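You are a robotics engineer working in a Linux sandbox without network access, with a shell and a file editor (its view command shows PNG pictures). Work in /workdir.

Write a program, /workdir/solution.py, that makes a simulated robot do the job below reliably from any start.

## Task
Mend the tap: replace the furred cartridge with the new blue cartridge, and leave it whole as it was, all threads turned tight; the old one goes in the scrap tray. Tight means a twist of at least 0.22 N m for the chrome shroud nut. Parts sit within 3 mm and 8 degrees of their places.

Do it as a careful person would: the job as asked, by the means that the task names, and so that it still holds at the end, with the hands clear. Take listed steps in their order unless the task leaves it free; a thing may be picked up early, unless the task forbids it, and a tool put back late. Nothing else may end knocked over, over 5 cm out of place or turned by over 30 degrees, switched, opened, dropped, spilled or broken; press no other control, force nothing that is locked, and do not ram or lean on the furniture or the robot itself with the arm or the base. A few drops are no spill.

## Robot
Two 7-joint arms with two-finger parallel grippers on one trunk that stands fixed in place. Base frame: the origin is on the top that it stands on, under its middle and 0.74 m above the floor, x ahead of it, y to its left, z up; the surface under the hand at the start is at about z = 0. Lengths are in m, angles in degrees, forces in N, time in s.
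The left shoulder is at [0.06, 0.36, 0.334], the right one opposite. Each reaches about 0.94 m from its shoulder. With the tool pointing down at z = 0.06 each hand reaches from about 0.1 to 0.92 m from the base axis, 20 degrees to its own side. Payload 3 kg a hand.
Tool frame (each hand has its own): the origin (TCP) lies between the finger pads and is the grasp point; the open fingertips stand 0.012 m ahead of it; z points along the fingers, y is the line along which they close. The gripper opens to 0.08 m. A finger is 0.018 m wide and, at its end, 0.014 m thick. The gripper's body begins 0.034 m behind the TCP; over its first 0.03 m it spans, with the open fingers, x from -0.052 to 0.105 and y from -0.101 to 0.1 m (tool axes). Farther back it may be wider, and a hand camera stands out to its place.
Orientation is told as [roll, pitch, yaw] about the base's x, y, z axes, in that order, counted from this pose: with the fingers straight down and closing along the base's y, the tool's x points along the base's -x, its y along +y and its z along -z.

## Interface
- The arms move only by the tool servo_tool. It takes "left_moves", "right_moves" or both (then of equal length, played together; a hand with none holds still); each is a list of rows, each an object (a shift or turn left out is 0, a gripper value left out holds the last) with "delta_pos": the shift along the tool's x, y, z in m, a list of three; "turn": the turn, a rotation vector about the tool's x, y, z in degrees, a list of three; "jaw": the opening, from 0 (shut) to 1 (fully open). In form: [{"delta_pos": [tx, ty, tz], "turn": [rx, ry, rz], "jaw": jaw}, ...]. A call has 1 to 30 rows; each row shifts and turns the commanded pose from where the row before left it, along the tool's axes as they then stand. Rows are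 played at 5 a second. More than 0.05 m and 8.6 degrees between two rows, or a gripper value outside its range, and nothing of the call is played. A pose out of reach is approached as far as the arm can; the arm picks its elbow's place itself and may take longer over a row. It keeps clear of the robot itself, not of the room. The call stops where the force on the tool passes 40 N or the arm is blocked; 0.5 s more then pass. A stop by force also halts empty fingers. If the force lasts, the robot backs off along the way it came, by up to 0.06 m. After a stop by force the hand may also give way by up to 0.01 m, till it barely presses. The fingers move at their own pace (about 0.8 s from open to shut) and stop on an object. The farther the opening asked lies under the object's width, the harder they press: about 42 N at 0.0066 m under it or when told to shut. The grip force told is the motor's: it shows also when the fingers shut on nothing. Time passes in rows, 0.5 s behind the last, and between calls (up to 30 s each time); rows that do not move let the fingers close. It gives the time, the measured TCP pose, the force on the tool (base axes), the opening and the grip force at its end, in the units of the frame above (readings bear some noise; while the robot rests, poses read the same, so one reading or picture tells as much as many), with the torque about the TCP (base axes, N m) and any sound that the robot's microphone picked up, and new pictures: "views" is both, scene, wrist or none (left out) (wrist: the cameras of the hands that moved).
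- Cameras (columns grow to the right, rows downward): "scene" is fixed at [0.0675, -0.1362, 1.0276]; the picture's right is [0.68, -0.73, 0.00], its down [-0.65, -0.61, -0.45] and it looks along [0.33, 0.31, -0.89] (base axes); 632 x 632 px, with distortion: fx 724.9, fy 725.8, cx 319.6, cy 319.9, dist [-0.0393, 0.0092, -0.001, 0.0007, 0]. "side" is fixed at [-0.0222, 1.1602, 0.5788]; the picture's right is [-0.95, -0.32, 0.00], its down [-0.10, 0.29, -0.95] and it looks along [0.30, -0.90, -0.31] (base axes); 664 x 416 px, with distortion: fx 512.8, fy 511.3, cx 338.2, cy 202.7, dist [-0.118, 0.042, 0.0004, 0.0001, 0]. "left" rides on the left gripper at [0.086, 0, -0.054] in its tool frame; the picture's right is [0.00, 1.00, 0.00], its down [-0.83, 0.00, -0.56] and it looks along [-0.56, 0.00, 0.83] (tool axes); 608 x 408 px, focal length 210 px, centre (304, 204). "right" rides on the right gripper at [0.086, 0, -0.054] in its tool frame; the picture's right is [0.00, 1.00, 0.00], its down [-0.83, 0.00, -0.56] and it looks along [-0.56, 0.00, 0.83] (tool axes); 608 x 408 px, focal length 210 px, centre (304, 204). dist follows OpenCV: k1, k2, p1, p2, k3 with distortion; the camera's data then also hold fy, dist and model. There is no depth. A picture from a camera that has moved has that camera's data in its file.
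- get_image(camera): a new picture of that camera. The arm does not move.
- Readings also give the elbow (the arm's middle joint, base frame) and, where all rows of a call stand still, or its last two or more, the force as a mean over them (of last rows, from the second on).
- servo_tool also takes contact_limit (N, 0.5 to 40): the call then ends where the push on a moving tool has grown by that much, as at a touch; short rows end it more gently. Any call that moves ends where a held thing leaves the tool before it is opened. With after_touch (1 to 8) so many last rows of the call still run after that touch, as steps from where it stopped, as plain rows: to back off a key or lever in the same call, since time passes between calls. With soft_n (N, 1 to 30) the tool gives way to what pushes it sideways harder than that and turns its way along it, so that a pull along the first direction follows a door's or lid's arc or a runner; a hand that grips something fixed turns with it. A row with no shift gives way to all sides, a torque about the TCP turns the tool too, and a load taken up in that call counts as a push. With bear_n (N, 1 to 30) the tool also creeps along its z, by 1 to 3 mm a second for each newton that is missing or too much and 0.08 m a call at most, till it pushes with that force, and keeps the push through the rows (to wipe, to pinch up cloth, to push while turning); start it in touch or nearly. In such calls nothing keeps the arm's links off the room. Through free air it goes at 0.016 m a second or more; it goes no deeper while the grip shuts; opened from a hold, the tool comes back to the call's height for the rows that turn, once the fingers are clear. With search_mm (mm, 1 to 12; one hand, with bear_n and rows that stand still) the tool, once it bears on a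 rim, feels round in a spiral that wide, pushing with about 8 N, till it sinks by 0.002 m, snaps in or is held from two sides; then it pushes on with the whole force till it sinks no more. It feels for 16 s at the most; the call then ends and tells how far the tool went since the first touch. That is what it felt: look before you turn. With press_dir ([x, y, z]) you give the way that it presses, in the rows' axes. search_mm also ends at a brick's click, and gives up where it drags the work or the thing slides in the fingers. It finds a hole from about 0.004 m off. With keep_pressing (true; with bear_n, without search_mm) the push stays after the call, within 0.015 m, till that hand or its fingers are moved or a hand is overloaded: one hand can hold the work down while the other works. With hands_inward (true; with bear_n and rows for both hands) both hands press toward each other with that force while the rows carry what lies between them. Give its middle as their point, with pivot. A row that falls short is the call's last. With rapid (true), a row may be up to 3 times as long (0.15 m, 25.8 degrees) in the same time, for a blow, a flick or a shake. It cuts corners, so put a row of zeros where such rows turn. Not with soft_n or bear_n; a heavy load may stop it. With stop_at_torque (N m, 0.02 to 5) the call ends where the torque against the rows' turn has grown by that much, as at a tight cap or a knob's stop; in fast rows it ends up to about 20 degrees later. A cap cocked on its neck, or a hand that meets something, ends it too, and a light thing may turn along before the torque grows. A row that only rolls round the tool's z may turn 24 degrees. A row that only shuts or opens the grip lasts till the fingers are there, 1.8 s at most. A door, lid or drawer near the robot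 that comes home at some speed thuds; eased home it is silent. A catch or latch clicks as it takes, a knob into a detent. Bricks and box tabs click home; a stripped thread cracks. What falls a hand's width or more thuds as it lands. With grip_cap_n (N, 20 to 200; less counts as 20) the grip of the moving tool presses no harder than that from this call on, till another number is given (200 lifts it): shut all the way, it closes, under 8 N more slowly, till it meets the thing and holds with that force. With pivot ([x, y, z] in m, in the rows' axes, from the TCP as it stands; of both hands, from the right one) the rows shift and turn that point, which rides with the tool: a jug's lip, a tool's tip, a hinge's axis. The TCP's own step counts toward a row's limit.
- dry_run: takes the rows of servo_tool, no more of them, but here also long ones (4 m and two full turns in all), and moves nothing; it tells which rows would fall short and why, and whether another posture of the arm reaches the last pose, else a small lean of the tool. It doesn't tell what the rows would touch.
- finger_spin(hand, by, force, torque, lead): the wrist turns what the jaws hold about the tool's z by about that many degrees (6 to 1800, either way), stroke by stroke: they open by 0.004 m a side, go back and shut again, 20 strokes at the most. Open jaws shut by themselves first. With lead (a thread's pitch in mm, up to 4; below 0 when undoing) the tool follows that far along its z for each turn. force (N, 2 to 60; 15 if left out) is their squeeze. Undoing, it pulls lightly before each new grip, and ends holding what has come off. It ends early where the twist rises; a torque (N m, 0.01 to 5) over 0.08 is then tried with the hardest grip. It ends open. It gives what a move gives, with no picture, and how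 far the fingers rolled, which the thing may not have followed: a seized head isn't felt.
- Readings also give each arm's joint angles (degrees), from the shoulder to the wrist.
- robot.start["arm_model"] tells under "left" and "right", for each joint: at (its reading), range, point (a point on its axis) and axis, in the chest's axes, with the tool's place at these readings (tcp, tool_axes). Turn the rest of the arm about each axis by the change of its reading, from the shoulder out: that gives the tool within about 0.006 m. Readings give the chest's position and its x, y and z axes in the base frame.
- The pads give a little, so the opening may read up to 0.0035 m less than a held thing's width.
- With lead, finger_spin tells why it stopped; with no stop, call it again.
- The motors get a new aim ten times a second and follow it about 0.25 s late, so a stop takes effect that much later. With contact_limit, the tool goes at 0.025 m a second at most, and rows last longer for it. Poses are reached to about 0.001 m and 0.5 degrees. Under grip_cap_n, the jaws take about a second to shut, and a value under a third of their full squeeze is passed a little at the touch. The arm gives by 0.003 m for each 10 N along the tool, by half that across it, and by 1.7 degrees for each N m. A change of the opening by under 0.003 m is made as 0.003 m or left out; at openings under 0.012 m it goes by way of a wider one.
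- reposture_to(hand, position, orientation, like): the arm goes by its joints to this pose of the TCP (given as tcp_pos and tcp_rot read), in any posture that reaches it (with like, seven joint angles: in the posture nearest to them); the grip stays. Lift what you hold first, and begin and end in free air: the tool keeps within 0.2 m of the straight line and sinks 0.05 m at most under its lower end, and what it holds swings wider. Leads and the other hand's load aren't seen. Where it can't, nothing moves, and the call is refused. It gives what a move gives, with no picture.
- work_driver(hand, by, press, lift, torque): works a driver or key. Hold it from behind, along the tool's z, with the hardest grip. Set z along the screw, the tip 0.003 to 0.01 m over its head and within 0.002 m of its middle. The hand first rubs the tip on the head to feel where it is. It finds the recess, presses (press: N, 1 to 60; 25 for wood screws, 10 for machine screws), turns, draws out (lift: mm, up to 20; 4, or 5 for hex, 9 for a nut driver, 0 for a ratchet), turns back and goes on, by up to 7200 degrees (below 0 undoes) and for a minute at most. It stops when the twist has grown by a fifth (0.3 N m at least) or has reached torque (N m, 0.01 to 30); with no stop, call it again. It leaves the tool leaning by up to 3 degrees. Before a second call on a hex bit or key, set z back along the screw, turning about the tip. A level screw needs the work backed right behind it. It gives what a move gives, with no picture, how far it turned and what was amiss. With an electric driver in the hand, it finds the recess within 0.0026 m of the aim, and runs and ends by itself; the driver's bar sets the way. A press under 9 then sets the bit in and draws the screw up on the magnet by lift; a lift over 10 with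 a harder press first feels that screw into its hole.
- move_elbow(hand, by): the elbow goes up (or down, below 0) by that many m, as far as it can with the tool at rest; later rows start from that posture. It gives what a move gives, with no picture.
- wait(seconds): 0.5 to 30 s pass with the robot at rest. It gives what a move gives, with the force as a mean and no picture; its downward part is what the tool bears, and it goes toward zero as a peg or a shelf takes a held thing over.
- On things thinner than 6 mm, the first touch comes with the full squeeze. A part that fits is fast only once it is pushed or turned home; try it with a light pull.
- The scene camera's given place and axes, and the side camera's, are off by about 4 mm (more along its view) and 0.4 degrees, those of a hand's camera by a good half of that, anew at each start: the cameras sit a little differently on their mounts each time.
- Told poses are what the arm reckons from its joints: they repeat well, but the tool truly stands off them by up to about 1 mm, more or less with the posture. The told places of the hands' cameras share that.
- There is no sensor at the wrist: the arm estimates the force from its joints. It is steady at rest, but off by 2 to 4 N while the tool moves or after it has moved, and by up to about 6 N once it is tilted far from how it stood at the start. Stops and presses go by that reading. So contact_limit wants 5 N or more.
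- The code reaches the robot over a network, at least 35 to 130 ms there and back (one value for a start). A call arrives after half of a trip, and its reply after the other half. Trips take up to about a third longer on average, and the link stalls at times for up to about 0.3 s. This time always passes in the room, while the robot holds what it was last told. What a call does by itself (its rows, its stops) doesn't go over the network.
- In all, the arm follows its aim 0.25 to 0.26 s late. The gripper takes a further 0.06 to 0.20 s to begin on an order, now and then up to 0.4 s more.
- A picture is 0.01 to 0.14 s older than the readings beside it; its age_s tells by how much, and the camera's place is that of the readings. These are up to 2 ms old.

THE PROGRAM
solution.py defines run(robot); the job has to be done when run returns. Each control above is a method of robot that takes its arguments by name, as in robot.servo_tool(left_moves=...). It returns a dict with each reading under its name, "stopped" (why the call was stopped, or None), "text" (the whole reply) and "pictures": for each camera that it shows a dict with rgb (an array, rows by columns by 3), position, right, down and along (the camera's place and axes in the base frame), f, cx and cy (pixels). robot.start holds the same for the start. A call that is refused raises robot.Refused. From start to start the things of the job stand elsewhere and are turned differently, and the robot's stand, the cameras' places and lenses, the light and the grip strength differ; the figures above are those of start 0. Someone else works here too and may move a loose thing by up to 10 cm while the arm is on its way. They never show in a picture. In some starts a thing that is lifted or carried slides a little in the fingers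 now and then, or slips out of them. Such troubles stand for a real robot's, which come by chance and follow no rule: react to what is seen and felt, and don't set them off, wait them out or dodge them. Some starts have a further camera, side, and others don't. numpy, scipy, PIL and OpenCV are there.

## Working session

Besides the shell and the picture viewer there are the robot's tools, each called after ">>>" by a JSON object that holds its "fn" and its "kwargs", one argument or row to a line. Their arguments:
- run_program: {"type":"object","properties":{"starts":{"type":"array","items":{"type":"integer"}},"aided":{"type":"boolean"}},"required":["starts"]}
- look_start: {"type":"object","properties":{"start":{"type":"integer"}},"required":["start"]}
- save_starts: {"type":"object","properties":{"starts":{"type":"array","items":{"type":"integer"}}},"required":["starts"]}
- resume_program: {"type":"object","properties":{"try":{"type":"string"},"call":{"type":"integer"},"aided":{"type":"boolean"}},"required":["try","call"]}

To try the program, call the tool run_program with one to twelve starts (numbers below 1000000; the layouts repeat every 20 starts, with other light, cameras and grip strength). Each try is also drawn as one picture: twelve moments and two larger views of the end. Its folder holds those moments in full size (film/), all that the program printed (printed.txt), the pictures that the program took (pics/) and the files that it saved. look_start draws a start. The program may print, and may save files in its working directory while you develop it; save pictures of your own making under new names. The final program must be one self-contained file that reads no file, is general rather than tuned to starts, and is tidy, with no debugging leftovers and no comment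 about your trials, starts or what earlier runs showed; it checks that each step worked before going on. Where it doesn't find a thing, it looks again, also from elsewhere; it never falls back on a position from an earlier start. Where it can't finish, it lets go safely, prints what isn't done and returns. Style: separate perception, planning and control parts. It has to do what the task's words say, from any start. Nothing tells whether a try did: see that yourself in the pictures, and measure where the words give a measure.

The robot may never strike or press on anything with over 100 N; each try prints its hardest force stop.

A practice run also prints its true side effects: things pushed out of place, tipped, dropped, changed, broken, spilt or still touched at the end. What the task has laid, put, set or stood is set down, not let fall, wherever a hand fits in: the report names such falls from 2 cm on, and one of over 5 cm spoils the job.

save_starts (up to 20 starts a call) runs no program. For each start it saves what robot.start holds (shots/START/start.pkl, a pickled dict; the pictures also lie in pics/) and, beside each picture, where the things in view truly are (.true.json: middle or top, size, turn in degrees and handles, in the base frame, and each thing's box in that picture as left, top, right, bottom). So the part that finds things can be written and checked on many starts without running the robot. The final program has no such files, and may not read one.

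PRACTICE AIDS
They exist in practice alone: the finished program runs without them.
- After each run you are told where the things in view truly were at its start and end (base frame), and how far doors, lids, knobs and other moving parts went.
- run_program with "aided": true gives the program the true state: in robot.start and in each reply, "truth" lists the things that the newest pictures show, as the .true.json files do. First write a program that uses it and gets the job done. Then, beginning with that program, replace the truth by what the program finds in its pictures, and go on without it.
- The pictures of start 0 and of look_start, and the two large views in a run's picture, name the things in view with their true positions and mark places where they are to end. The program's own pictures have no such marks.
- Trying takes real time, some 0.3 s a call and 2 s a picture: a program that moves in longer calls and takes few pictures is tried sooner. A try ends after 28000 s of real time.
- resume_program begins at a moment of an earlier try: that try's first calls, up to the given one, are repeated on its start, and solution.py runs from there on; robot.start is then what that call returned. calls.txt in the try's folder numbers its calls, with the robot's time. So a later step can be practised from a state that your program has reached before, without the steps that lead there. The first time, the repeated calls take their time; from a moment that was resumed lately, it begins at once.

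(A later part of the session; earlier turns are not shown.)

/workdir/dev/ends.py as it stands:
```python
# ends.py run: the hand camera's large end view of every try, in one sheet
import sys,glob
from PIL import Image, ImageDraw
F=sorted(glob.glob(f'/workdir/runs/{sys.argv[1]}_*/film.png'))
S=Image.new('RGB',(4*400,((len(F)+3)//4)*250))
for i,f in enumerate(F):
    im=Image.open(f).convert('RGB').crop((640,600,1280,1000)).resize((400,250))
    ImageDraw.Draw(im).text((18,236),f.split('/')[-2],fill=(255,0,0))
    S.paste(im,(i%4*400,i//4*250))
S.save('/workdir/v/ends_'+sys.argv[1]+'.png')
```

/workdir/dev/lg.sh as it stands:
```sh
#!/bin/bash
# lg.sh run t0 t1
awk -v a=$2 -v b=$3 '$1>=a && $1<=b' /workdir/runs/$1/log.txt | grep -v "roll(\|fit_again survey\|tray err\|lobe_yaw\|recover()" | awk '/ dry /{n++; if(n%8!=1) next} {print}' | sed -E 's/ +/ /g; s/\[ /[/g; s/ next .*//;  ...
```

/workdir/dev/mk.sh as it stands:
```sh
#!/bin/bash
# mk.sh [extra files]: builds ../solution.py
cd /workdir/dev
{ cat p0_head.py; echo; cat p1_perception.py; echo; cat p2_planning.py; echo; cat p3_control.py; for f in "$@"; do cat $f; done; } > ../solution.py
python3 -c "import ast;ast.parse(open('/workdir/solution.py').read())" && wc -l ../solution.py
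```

View /workdir/v/two.png

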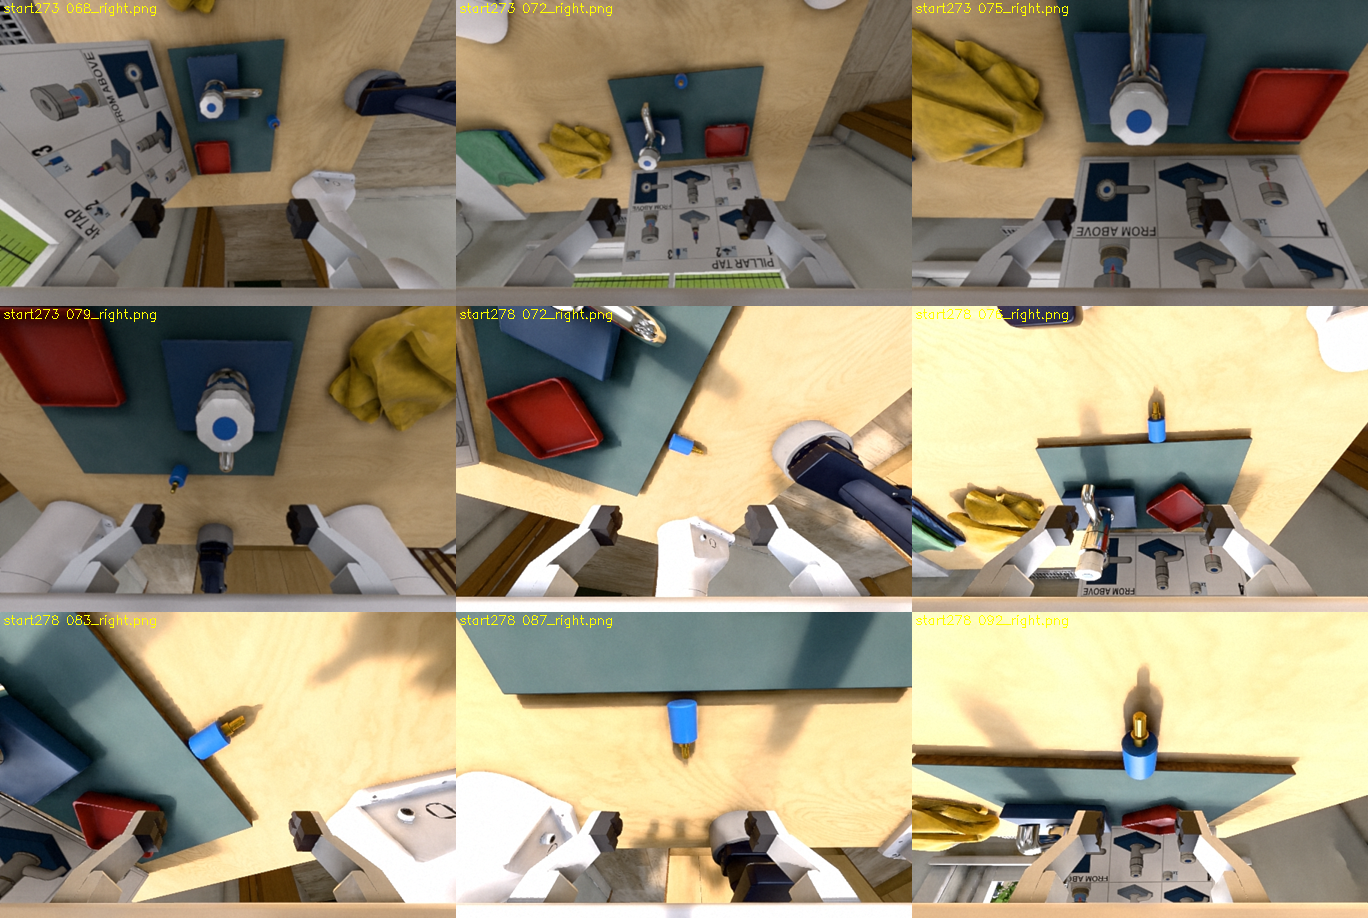

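```bash
cd /workdir/dev; ./mk.sh; diff keep/solution_066.py ../solution.py; ./lg.sh 076_start269 560 700 230 | grep -v "fit_again" | head -24; echo; grep -h -B8 "met something" ../runs/0[456]*/log.txt | grep "take_loose(\|note\|met something\|take_from_tap(\|rake(" | sed -E 's/ +/ /g' | cut -c1-130 | tail -50
```

```text
1656 ../solution.py
1214c1214
<         if askew.score > max(pose.score, LIKENESS) + 0.08 and not sunk:
---
>         if askew.score > max(pose.score + 0.08, CERTAINTY) and not sunk:
 560.8 fit_loose examine NEW at [155.9 15.1 13.9] lean 90 score 0.53 err [0.9 0.1 -0.1] tilt 90
 560.8 move(NEW,.,.)
 560.8 dry <[176.2 15.4 113.8] y31 t-0><[158.9 14.5 14. ] y168 t0><[181.9 102.4 14. ] y168 t0><[181.9 102.4 16.9] y-12 t-30> row 22, 23 (row 22: the arm would meet the robot's body; short by 0.035 m and 0.0 degrees; another po
 560.8 take_loose(NEW,.,.,<[158.9 14.5 14. ] y168 t0>)
 573.6 shut_on(NEW) -> . <[158.7 15. 13.2] y168 t-0> w 26.5 F [1.2 -1.5 0. ]
 575.2 set_down(<[191. 121.2 14. ] y183 t0>)
 581.9 feel_down(0.0140,0.0140) -> True <[190.7 122. 13.5] y183 t-0> w 26.5 F [-0.9 -1.2 -0.2]
 592.7 fit_loose examine NEW at [189.4 121.4 13.9] lean 90 score 0.51 err [1.4 0.4 -0.1] tilt 90
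 592.7 move(NEW,.,.)
 592.7 take_loose(NEW,.,.,<[192.4 121.6 16.9] y3 t-30>)
 597.9 note [192.6 121.4 23.8] ["stopped in row 12 (right hand): the arm was blocked (arm near the robot's body); the commanded pose is now the measured one"]
 601.0 >> Trying again: the fingers met something on their way to the NEW.
 607.2 reposture right [134.7 -18.7 -45.9 127.7 -46.3 71.3 105.2] -> [60.1 -14.2 22. 130. -28.1 60. 92.5] None
 618.6 fit_loose examine NUT at [241.8 60.9 26.5] lean 0 score 0.41 err [0.8 -0.1 -0.5] tilt 0
 627.7 fit_loose examine NEW at [188.3 121.4 13.9] lean 90 score 0.59 err [0.3 0.4 -0.1] tilt 90
 631.2 put_on(NEW)
 641.5 fit_on_tap sight_tap bore 0.46 err [0.4 -0.3] 
 650.3 fit_loose examine NEW at [188.3 121.5 13.9] lean 90 score 0.58 err [0.3 0.5 -0.1] tilt 90
 650.3 move(NEW,.,.)
 650.3 take_loose(NEW,.,.,<[191.3 121.6 17. ] y182 t38>)
 663.6 shut_on(NEW) -> . <[190.7 121.6 17.2] y182 t38> w 26.9 F [-0.7 0.9 -1.4]
 665.3 set_down(<[279.1 -89.5 41.9] y107 t-40>)
 674.0 feel_down(0.0419,0.0140) -> True <[279.4 -90.1 42.2] y107 t-40> w 26.5 F [0.8 0.7 -0.9]
 684.7 fit_loose examine NEW at [281.4 -94.5 42. ] lean 0 score 0.53 err [1.4 0.5 -0. ] tilt 0

 467.2 take_loose(blue cartridge,.,.,<[ 213.3 -101.7 16.8] y95 t45>)
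 474.9 note [ 213.3 -101.8 22.2] ['stopped in row 13 (right hand): the force on the tool passed its limit at 40 N (the readings ar
 478.1 >> Trying again: the fingers met something on their way to the blue cartridge.
 548.5 take_loose(blue cartridge,.,.,<[ 232.1 -105.9 16.8] y80 t45>)
 554.9 note [ 233. -104.8 21.5] ["stopped in row 14 (right hand): the force on the tool changed by as much as was asked; the comma
 558.4 >> Trying again: the fingers met something on their way to the blue cartridge.
 942.4 take_loose(shroud nut,.,.,<[211.7 126.2 34. ] y80 t-30>)
 953.1 note [210.4 125.4 56.7] ["stopped in row 9 (right hand): the force on the tool changed by as much as was asked; the command
 955.9 >> Trying again: the fingers met something on their way to the shroud nut.
1353.2 take_loose(shroud nut,.,.,<[211. 126.2 34. ] y261 t38>)
1364.8 note [210.5 126.3 56.8] ["stopped in row 9 (right hand): the force on the tool changed by as much as was asked; the command
1367.6 >> Trying again: the fingers met something on their way to the shroud nut.
1401.7 take_loose(shroud nut,.,.,<[209.1 126.6 34. ] y111 t-38>)
1413.0 note [209.5 126.4 45.8] ["stopped in row 11 (right hand): the force on the tool changed by as much as was asked; the comman
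1416.1 >> Trying again: the fingers met something on their way to the shroud nut.
1444.8 take_loose(shroud nut,.,.,<[212.1 126.6 34. ] y79 t-15>)
1455.0 note [212.1 126.2 54.6] ["stopped in row 11 (right hand): the force on the tool changed by as much as was asked; the comman
1458.1 >> Trying again: the fingers met something on their way to the shroud nut.
1481.4 take_loose(shroud nut,.,.,<[210.7 126. 34. ] y261 t0>)
1491.3 note [209.9 125.9 53.7] ["stopped in row 11 (right hand): the force on the tool changed by as much as was asked; the comman
1494.4 >> Trying again: the fingers met something on their way to the shroud nut.
1517.0 take_loose(shroud nut,.,.,<[209.1 126.7 34. ] y261 t15>)
1531.2 note [208.9 127. 54.2] ["stopped in row 10 (right hand): the force on the tool changed by as much as was asked; the command
1534.0 >> Trying again: the fingers met something on their way to the shroud nut.
 993.5 take_loose(shroud nut,.,.,<[209.5 126.6 34. ] y110 t-38>)
1004.6 note [210.5 126.8 47.1] ["stopped in row 12 (right hand): the force on the tool changed by as much as was asked; the comman
1007.9 >> Trying again: the fingers met something on their way to the shroud nut.
```

```bash
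cd /workdir; wc -l solution.py; diff solution.py dev/keep/solution_066.py; ls; ls dev/keep
```

```text
1656 solution.py
1214c1214
<         if askew.score > max(pose.score + 0.08, CERTAINTY) and not sunk:
---
>         if askew.score > max(pose.score, LIKENESS) + 0.08 and not sunk:
dev
pics
runs
shots
solution.py
start0
v
p0_head.py
p1_perception.py
p2_planning.py
p3_control.py
solution_062_063.py
solution_066.py
```

>>> {"fn": "run_program", "kwargs": {
  "starts": [280,281,282,283,284,285,286,287,288,289]
}}

```text
start 280: the program ran to its end; ended at 718 s after 393 calls; force stops 0; side effects: none; picture: runs/077_start280/film.png
truly, at the start (base frame, m): blue cartridge middle [0.259, 0.135, 0.042], turned -175.0 degrees; chrome shroud nut middle [0.385, -0.03, 0.104], turned -90.0 degrees; white tap head middle [0.385, -0.03, 0.137], turned -90.0 degrees; scrap top [0.403, 0.132, 0.016], turned 150.0 degrees; scrap tray middle [0.403, 0.132, 0.023], turned 150.0 degrees; pillar tap leaflet middle [0.613, 0.029, 0.133], turned -92.0 degrees; yellow t-shirt middle [0.437, -0.295, 0.022], its own corners (two of the hem, then the upper outer ends) [[0.386, -0.318, 0.003], [0.441, -0.289, 0.002], [0.469, -0.357, 0.001], [0.393, -0.18, 0.002]], the middle of its top edge [0.482, -0.26, 0.002], 22% lying open; tap parts board middle [0.355, 0.065, 0.006], turned -90.0 degrees; pillar tap body middle [0.357, -0.03, 0.057], turned -90.0 degrees
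truly, at the end (base frame, m): blue cartridge middle [0.386, -0.03, 0.108], turned 167.0 degrees; chrome shroud nut middle [0.385, -0.03, 0.104], turned -4.0 degrees; white tap head middle [0.385, -0.03, 0.137], turned -89.0 degrees; furred cartridge middle [0.403, 0.131, 0.046], turned -81.0 degrees; scrap top [0.403, 0.132, 0.016], turned 150.0 degrees; scrap tray middle [0.403, 0.132, 0.023], turned 150.0 degrees; tap parts board middle [0.355, 0.065, 0.006], turned -90.0 degrees; pillar tap body middle [0.357, -0.029, 0.057], turned -90.0 degrees; pillar tap leaflet middle [0.613, 0.029, 0.133], turned -92.0 degrees
Trying again: the blue cartridge slipped out of the fingers.
The shroud nut took a twist of 0.78 N m.
The tap is mended.

start 281: the program ran to its end; ended at 834 s after 456 calls; force stops 0; side effects: none; picture: runs/077_start281/film.png
truly, at the start (base frame, m): blue cartridge middle [0.305, 0.202, 0.042], turned -149.0 degrees; chrome shroud nut middle [0.385, -0.03, 0.104], turned -90.0 degrees; white tap head middle [0.385, -0.03, 0.137], turned -90.0 degrees; scrap top [0.415, 0.175, 0.016], turned -90.0 degrees; yellow t-shirt middle [0.437, -0.295, 0.022], its own corners (two of the hem, then the upper outer ends) [[0.386, -0.318, 0.003], [0.441, -0.289, 0.002], [0.469, -0.357, 0.001], [0.393, -0.18, 0.002]], the middle of its top edge [0.482, -0.26, 0.002], 22% lying open; scrap tray middle [0.415, 0.175, 0.023], turned -90.0 degrees; pillar tap leaflet middle [0.614, 0.073, 0.133], turned -91.0 degrees
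truly, at the end (base frame, m): blue cartridge middle [0.386, -0.029, 0.108], turned -128.0 degrees; chrome shroud nut middle [0.386, -0.029, 0.104], turned 60.0 degrees; white tap head middle [0.386, -0.029, 0.137], turned -89.0 degrees; furred cartridge middle [0.418, 0.175, 0.046], turned -79.0 degrees; scrap top [0.415, 0.175, 0.016], turned -90.0 degrees; scrap tray middle [0.415, 0.175, 0.023], turned -90.0 degrees; pillar tap leaflet middle [0.614, 0.073, 0.133], turned -91.0 degrees; tap parts board middle [0.355, 0.065, 0.006], turned -90.0 degrees; pillar tap body middle [0.358, -0.029, 0.057], turned -90.0 degrees
Trying again: the blue cartridge slipped out of the fingers.
Trying again: the blue cartridge slipped out of the fingers.
The shroud nut took a twist of 0.81 N m.
The tap is mended.

start 282: the program ran to its end; ended at 735 s after 491 calls; force stops 0; side effects: none; picture: runs/077_start282/film.png
truly, at the start (base frame, m): blue cartridge middle [0.236, 0.041, 0.042], turned 125.0 degrees; chrome shroud nut middle [0.385, -0.03, 0.104], turned -90.0 degrees; white tap head middle [0.385, -0.03, 0.137], turned -90.0 degrees; scrap top [0.358, 0.155, 0.016], turned 70.0 degrees; pillar tap leaflet middle [0.614, 0.086, 0.133], turned -91.0 degrees; scrap tray middle [0.358, 0.155, 0.023], turned 70.0 degrees; yellow t-shirt middle [0.437, -0.295, 0.022], its own corners (two of the hem, then the upper outer ends) [[0.386, -0.318, 0.003], [0.441, -0.289, 0.002], [0.469, -0.357, 0.001], [0.393, -0.18, 0.002]], the middle of its top edge [0.482, -0.26, 0.002], 22% lying open; pillar tap body middle [0.357, -0.03, 0.057], turned -90.0 degrees; tap parts board middle [0.355, 0.065, 0.006], turned -90.0 degrees
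truly, at the end (base frame, m): blue cartridge middle [0.385, -0.03, 0.108], turned 103.0 degrees; chrome shroud nut middle [0.385, -0.03, 0.104], turned -1.0 degrees; white tap head middle [0.385, -0.03, 0.137], turned -91.0 degrees; furred cartridge middle [0.358, 0.155, 0.046], turned -75.0 degrees; scrap top [0.358, 0.155, 0.016], turned 70.0 degrees; scrap tray middle [0.358, 0.155, 0.023], turned 70.0 degrees; tap parts board middle [0.355, 0.065, 0.006], turned -90.0 degrees; pillar tap body middle [0.357, -0.03, 0.057], turned -90.0 degrees; pillar tap leaflet middle [0.614, 0.086, 0.133], turned -91.0 degrees
The shroud nut took a twist of 0.92 N m.
The tap is mended.

start 283: the program ran to its end; ended at 619 s after 340 calls; force stops 0; side effects: none; picture: runs/077_start283/film.png
truly, at the start (base frame, m): blue cartridge middle [0.234, 0.164, 0.042], turned 159.0 degrees; chrome shroud nut middle [0.385, -0.03, 0.104], turned -90.0 degrees; white tap head middle [0.385, -0.03, 0.137], turned -90.0 degrees; scrap top [0.415, 0.175, 0.016], turned -90.0 degrees; yellow t-shirt middle [0.437, -0.295, 0.022], its own corners (two of the hem, then the upper outer ends) [[0.386, -0.318, 0.003], [0.441, -0.289, 0.002], [0.469, -0.357, 0.001], [0.393, -0.18, 0.002]], the middle of its top edge [0.482, -0.26, 0.002], 22% lying open; pillar tap leaflet middle [0.608, 0.023, 0.133], turned -88.0 degrees; scrap tray middle [0.415, 0.175, 0.023], turned -90.0 degrees; pillar tap body middle [0.357, -0.03, 0.057], turned -90.0 degrees
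truly, at the end (base frame, m): blue cartridge middle [0.386, -0.03, 0.108], turned 133.0 degrees; chrome shroud nut middle [0.386, -0.03, 0.104], turned -2.0 degrees; white tap head middle [0.386, -0.03, 0.137], turned -90.0 degrees; furred cartridge middle [0.417, 0.176, 0.046], turned -79.0 degrees; scrap top [0.415, 0.175, 0.016], turned -90.0 degrees; scrap tray middle [0.415, 0.175, 0.023], turned -90.0 degrees; tap parts board middle [0.355, 0.065, 0.006], turned -90.0 degrees; pillar tap leaflet middle [0.608, 0.023, 0.133], turned -88.0 degrees; pillar tap body middle [0.358, -0.03, 0.057], turned -90.0 degrees
The shroud nut took a twist of 0.98 N m.
The tap is mended.

start 284: the program ran to its end; ended at 683 s after 389 calls; force stops 0; side effects: none; picture: runs/077_start284/film.png
truly, at the start (base frame, m): blue cartridge middle [0.255, 0.096, 0.042], turned 136.0 degrees; chrome shroud nut middle [0.385, -0.03, 0.104], turned -90.0 degrees; white tap head middle [0.385, -0.03, 0.137], turned -90.0 degrees; scrap top [0.343, 0.193, 0.016], turned -168.0 degrees; pillar tap leaflet middle [0.613, 0.124, 0.133], turned -90.0 degrees; yellow t-shirt middle [0.437, -0.295, 0.022], its own corners (two of the hem, then the upper outer ends) [[0.386, -0.318, 0.003], [0.441, -0.289, 0.002], [0.469, -0.357, 0.001], [0.393, -0.18, 0.002]], the middle of its top edge [0.482, -0.26, 0.002], 22% lying open; scrap tray middle [0.343, 0.193, 0.023], turned -168.0 degrees; pillar tap body middle [0.357, -0.03, 0.057], turned -90.0 degrees
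truly, at the end (base frame, m): blue cartridge middle [0.386, -0.029, 0.108], turned 115.0 degrees; chrome shroud nut middle [0.385, -0.03, 0.104], turned 0.0 degrees; white tap head middle [0.385, -0.03, 0.137], turned -90.0 degrees; furred cartridge middle [0.343, 0.194, 0.046], turned -73.0 degrees; scrap top [0.343, 0.193, 0.016], turned -168.0 degrees; scrap tray middle [0.343, 0.193, 0.023], turned -168.0 degrees; tap parts board middle [0.355, 0.065, 0.006], turned -90.0 degrees; pillar tap body middle [0.357, -0.03, 0.057], turned -90.0 degrees; pillar tap leaflet middle [0.613, 0.124, 0.133], turned -90.0 degrees
The shroud nut took a twist of 0.57 N m.
The tap is mended.

start 285: the program ran to its end; ended at 641 s after 343 calls; force stops 0; side effects: none; picture: runs/077_start285/film.png
truly, at the start (base frame, m): blue cartridge middle [0.231, 0.11, 0.042], turned -49.0 degrees; chrome shroud nut middle [0.385, -0.03, 0.104], turned -90.0 degrees; white tap head middle [0.385, -0.03, 0.137], turned -90.0 degrees; scrap top [0.415, 0.175, 0.016], turned -90.0 degrees; pillar tap leaflet middle [0.609, 0.112, 0.133], turned -91.0 degrees; scrap tray middle [0.415, 0.175, 0.023], turned -90.0 degrees; tap parts board middle [0.355, 0.065, 0.006], turned -90.0 degrees; yellow t-shirt middle [0.437, -0.295, 0.022], its own corners (two of the hem, then the upper outer ends) [[0.386, -0.318, 0.003], [0.441, -0.289, 0.002], [0.469, -0.357, 0.001], [0.393, -0.18, 0.002]], the middle of its top edge [0.482, -0.26, 0.002], 22% lying open; pillar tap body middle [0.357, -0.03, 0.057], turned -90.0 degrees
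truly, at the end (base frame, m): blue cartridge middle [0.385, -0.03, 0.108], turned -74.0 degrees; chrome shroud nut middle [0.385, -0.03, 0.104], turned 28.0 degrees; white tap head middle [0.385, -0.03, 0.137], turned -90.0 degrees; furred cartridge middle [0.415, 0.176, 0.046], turned -79.0 degrees; scrap top [0.415, 0.175, 0.016], turned -90.0 degrees; scrap tray middle [0.415, 0.175, 0.023], turned -90.0 degrees; pillar tap leaflet middle [0.609, 0.112, 0.133], turned -91.0 degrees; tap parts board middle [0.355, 0.065, 0.006], turned -90.0 degrees; pillar tap body middle [0.357, -0.03, 0.057], turned -90.0 degrees
truly, parts that move: east sash window slides from 0 (shut) to 450 (open) mm: 0 at the start, 0 to 0 on the way, 0 at the end
The shroud nut took a twist of 0.80 N m.
The tap is mended.

start 286: the program ran to its end; ended at 692 s after 384 calls; force stops 0; side effects: none; picture: runs/077_start286/film.png
truly, at the start (base frame, m): blue cartridge middle [0.291, 0.144, 0.042], turned -144.0 degrees; chrome shroud nut middle [0.385, -0.03, 0.104], turned -90.0 degrees; white tap head middle [0.385, -0.03, 0.137], turned -90.0 degrees; scrap top [0.4, 0.131, 0.016], turned -98.0 degrees; pillar tap leaflet middle [0.608, 0.105, 0.133], turned -92.0 degrees; yellow t-shirt middle [0.437, -0.295, 0.022], its own corners (two of the hem, then the upper outer ends) [[0.386, -0.318, 0.003], [0.441, -0.289, 0.002], [0.469, -0.357, 0.001], [0.393, -0.18, 0.002]], the middle of its top edge [0.482, -0.26, 0.002], 22% lying open; scrap tray middle [0.4, 0.131, 0.023], turned -98.0 degrees; pillar tap body middle [0.357, -0.03, 0.057], turned -90.0 degrees
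truly, at the end (base frame, m): blue cartridge middle [0.386, -0.029, 0.108], turned -164.0 degrees; chrome shroud nut middle [0.386, -0.029, 0.104], turned -3.0 degrees; white tap head middle [0.386, -0.029, 0.137], turned -91.0 degrees; furred cartridge middle [0.401, 0.131, 0.046], turned -80.0 degrees; scrap top [0.4, 0.131, 0.016], turned -98.0 degrees; scrap tray middle [0.4, 0.131, 0.023], turned -98.0 degrees; tap parts board middle [0.355, 0.065, 0.006], turned -90.0 degrees; pillar tap body middle [0.358, -0.029, 0.057], turned -90.0 degrees; pillar tap leaflet middle [0.608, 0.105, 0.133], turned -92.0 degrees
truly, parts that move: radiator bleed knob turns from 0 (shut) to 180 (open) degrees: -0 at the start, -0 to -0 on the way, -0 at the end
The shroud nut took a twist of 0.79 N m.
Trying again: the head isn't where it was.
The tap is mended.

start 287: the program ran to its end; ended at 656 s after 343 calls; force stops 0; side effects: none; picture: runs/077_start287/film.png
truly, at the start (base frame, m): blue cartridge middle [0.227, 0.162, 0.042], turned 89.0 degrees; chrome shroud nut middle [0.385, -0.03, 0.104], turned -90.0 degrees; white tap head middle [0.385, -0.03, 0.137], turned -90.0 degrees; scrap top [0.415, 0.175, 0.016], turned -90.0 degrees; pillar tap leaflet middle [0.6, 0.11, 0.133], turned -89.0 degrees; yellow t-shirt middle [0.437, -0.295, 0.022], its own corners (two of the hem, then the upper outer ends) [[0.386, -0.318, 0.003], [0.441, -0.289, 0.002], [0.469, -0.357, 0.001], [0.393, -0.18, 0.002]], the middle of its top edge [0.482, -0.26, 0.002], 22% lying open; scrap tray middle [0.415, 0.175, 0.023], turned -90.0 degrees; pillar tap body middle [0.357, -0.03, 0.057], turned -90.0 degrees
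truly, at the end (base frame, m): blue cartridge middle [0.385, -0.029, 0.108], turned 62.0 degrees; chrome shroud nut middle [0.385, -0.03, 0.104], turned 1.0 degrees; white tap head middle [0.385, -0.03, 0.137], turned -89.0 degrees; furred cartridge middle [0.415, 0.177, 0.046], turned -79.0 degrees; scrap top [0.415, 0.175, 0.016], turned -90.0 degrees; scrap tray middle [0.415, 0.175, 0.023], turned -90.0 degrees; pillar tap leaflet middle [0.6, 0.11, 0.133], turned -89.0 degrees; tap parts board middle [0.355, 0.065, 0.006], turned -90.0 degrees; pillar tap body middle [0.357, -0.03, 0.057], turned -90.0 degrees
The shroud nut took a twist of 0.70 N m.
The tap is mended.

start 288: the program ran to its end; ended at 671 s after 352 calls; force stops 0; side effects: none; picture: runs/077_start288/film.png
truly, at the start (base frame, m): blue cartridge middle [0.267, 0.383, 0.042], turned -9.0 degrees; chrome shroud nut middle [0.385, 0.17, 0.104], turned -90.0 degrees; white tap head middle [0.385, 0.17, 0.137], turned -90.0 degrees; scrap top [0.415, 0.375, 0.016], turned -90.0 degrees; pillar tap leaflet middle [0.607, 0.277, 0.133], turned -87.0 degrees; scrap tray middle [0.415, 0.375, 0.023], turned -90.0 degrees; pillar tap body middle [0.357, 0.17, 0.057], turned -90.0 degrees; yellow t-shirt middle [0.437, -0.095, 0.022], its own corners (two of the hem, then the upper outer ends) [[0.387, -0.118, 0.003], [0.441, -0.089, 0.002], [0.469, -0.157, 0.001], [0.393, 0.02, 0.002]], the middle of its top edge [0.482, -0.06, 0.002], 22% lying open; tap parts board middle [0.355, 0.265, 0.006], turned -90.0 degrees
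truly, at the end (base frame, m): blue cartridge middle [0.386, 0.17, 0.108], turned -25.0 degrees; chrome shroud nut middle [0.386, 0.17, 0.104], turned 8.0 degrees; white tap head middle [0.386, 0.17, 0.137], turned -90.0 degrees; furred cartridge middle [0.396, 0.345, 0.046], turned -84.0 degrees; scrap top [0.415, 0.375, 0.016], turned -90.0 degrees; scrap tray middle [0.415, 0.375, 0.023], turned -90.0 degrees; tap parts board middle [0.355, 0.265, 0.006], turned -90.0 degrees; pillar tap body middle [0.358, 0.17, 0.057], turned -90.0 degrees; pillar tap leaflet middle [0.607, 0.277, 0.133], turned -87.0 degrees
The shroud nut took a twist of 0.95 N m.
The tap is mended.

start 289: the program ran to its end; ended at 633 s after 344 calls; force stops 0; side effects: none; picture: runs/077_start289/film.png
truly, at the start (base frame, m): blue cartridge middle [0.233, 0.045, 0.042], turned 122.0 degrees; chrome shroud nut middle [0.385, -0.03, 0.104], turned -90.0 degrees; white tap head middle [0.385, -0.03, 0.137], turned -90.0 degrees; scrap top [0.391, 0.134, 0.016], turned -142.0 degrees; pillar tap leaflet middle [0.614, 0.095, 0.133], turned -88.0 degrees; yellow t-shirt middle [0.437, -0.295, 0.022], its own corners (two of the hem, then the upper outer ends) [[0.386, -0.318, 0.003], [0.441, -0.289, 0.002], [0.469, -0.357, 0.001], [0.393, -0.18, 0.002]], the middle of its top edge [0.482, -0.26, 0.002], 22% lying open; scrap tray middle [0.391, 0.134, 0.023], turned -142.0 degrees
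truly, at the end (base frame, m): blue cartridge middle [0.386, -0.029, 0.108], turned 101.0 degrees; chrome shroud nut middle [0.385, -0.029, 0.104], turned -18.0 degrees; white tap head middle [0.385, -0.029, 0.137], turned -88.0 degrees; furred cartridge middle [0.391, 0.135, 0.046], turned -80.0 degrees; scrap top [0.391, 0.134, 0.016], turned -142.0 degrees; scrap tray middle [0.391, 0.134, 0.023], turned -142.0 degrees; tap parts board middle [0.355, 0.065, 0.006], turned -90.0 degrees; pillar tap body middle [0.357, -0.029, 0.057], turned -90.0 degrees; pillar tap leaflet middle [0.614, 0.095, 0.133], turned -88.0 degrees
The shroud nut took a twist of 0.97 N m.
The tap is mended.
```

```bash
cd /workdir; python3 dev/ends.py 077; ls runs | grep ^077; cp solution.py dev/keep/solution_077.py; for d in runs/077_*; do echo $d; cat $d/printed.txt; done
```

```text
077_start280
077_start281
077_start282
077_start283
077_start284
077_start285
077_start286
077_start287
077_start288
077_start289
runs/077_start280
Trying again: the blue cartridge slipped out of the fingers.
The shroud nut took a twist of 0.78 N m.
The tap is mended.
runs/077_start281
Trying again: the blue cartridge slipped out of the fingers.
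Trying again: the blue cartridge slipped out of the fingers.
The shroud nut took a twist of 0.81 N m.
The tap is mended.
runs/077_start282
The shroud nut took a twist of 0.92 N m.
The tap is mended.
runs/077_start283
The shroud nut took a twist of 0.98 N m.
The tap is mended.
runs/077_start284
The shroud nut took a twist of 0.57 N m.
The tap is mended.
runs/077_start285
The shroud nut took a twist of 0.80 N m.
The tap is mended.
runs/077_start286
The shroud nut took a twist of 0.79 N m.
Trying again: the head isn't where it was.
The tap is mended.
runs/077_start287
The shroud nut took a twist of 0.70 N m.
The tap is mended.
runs/077_start288
The shroud nut took a twist of 0.95 N m.
The tap is mended.
runs/077_start289
The shroud nut took a twist of 0.97 N m.
The tap is mended.
```

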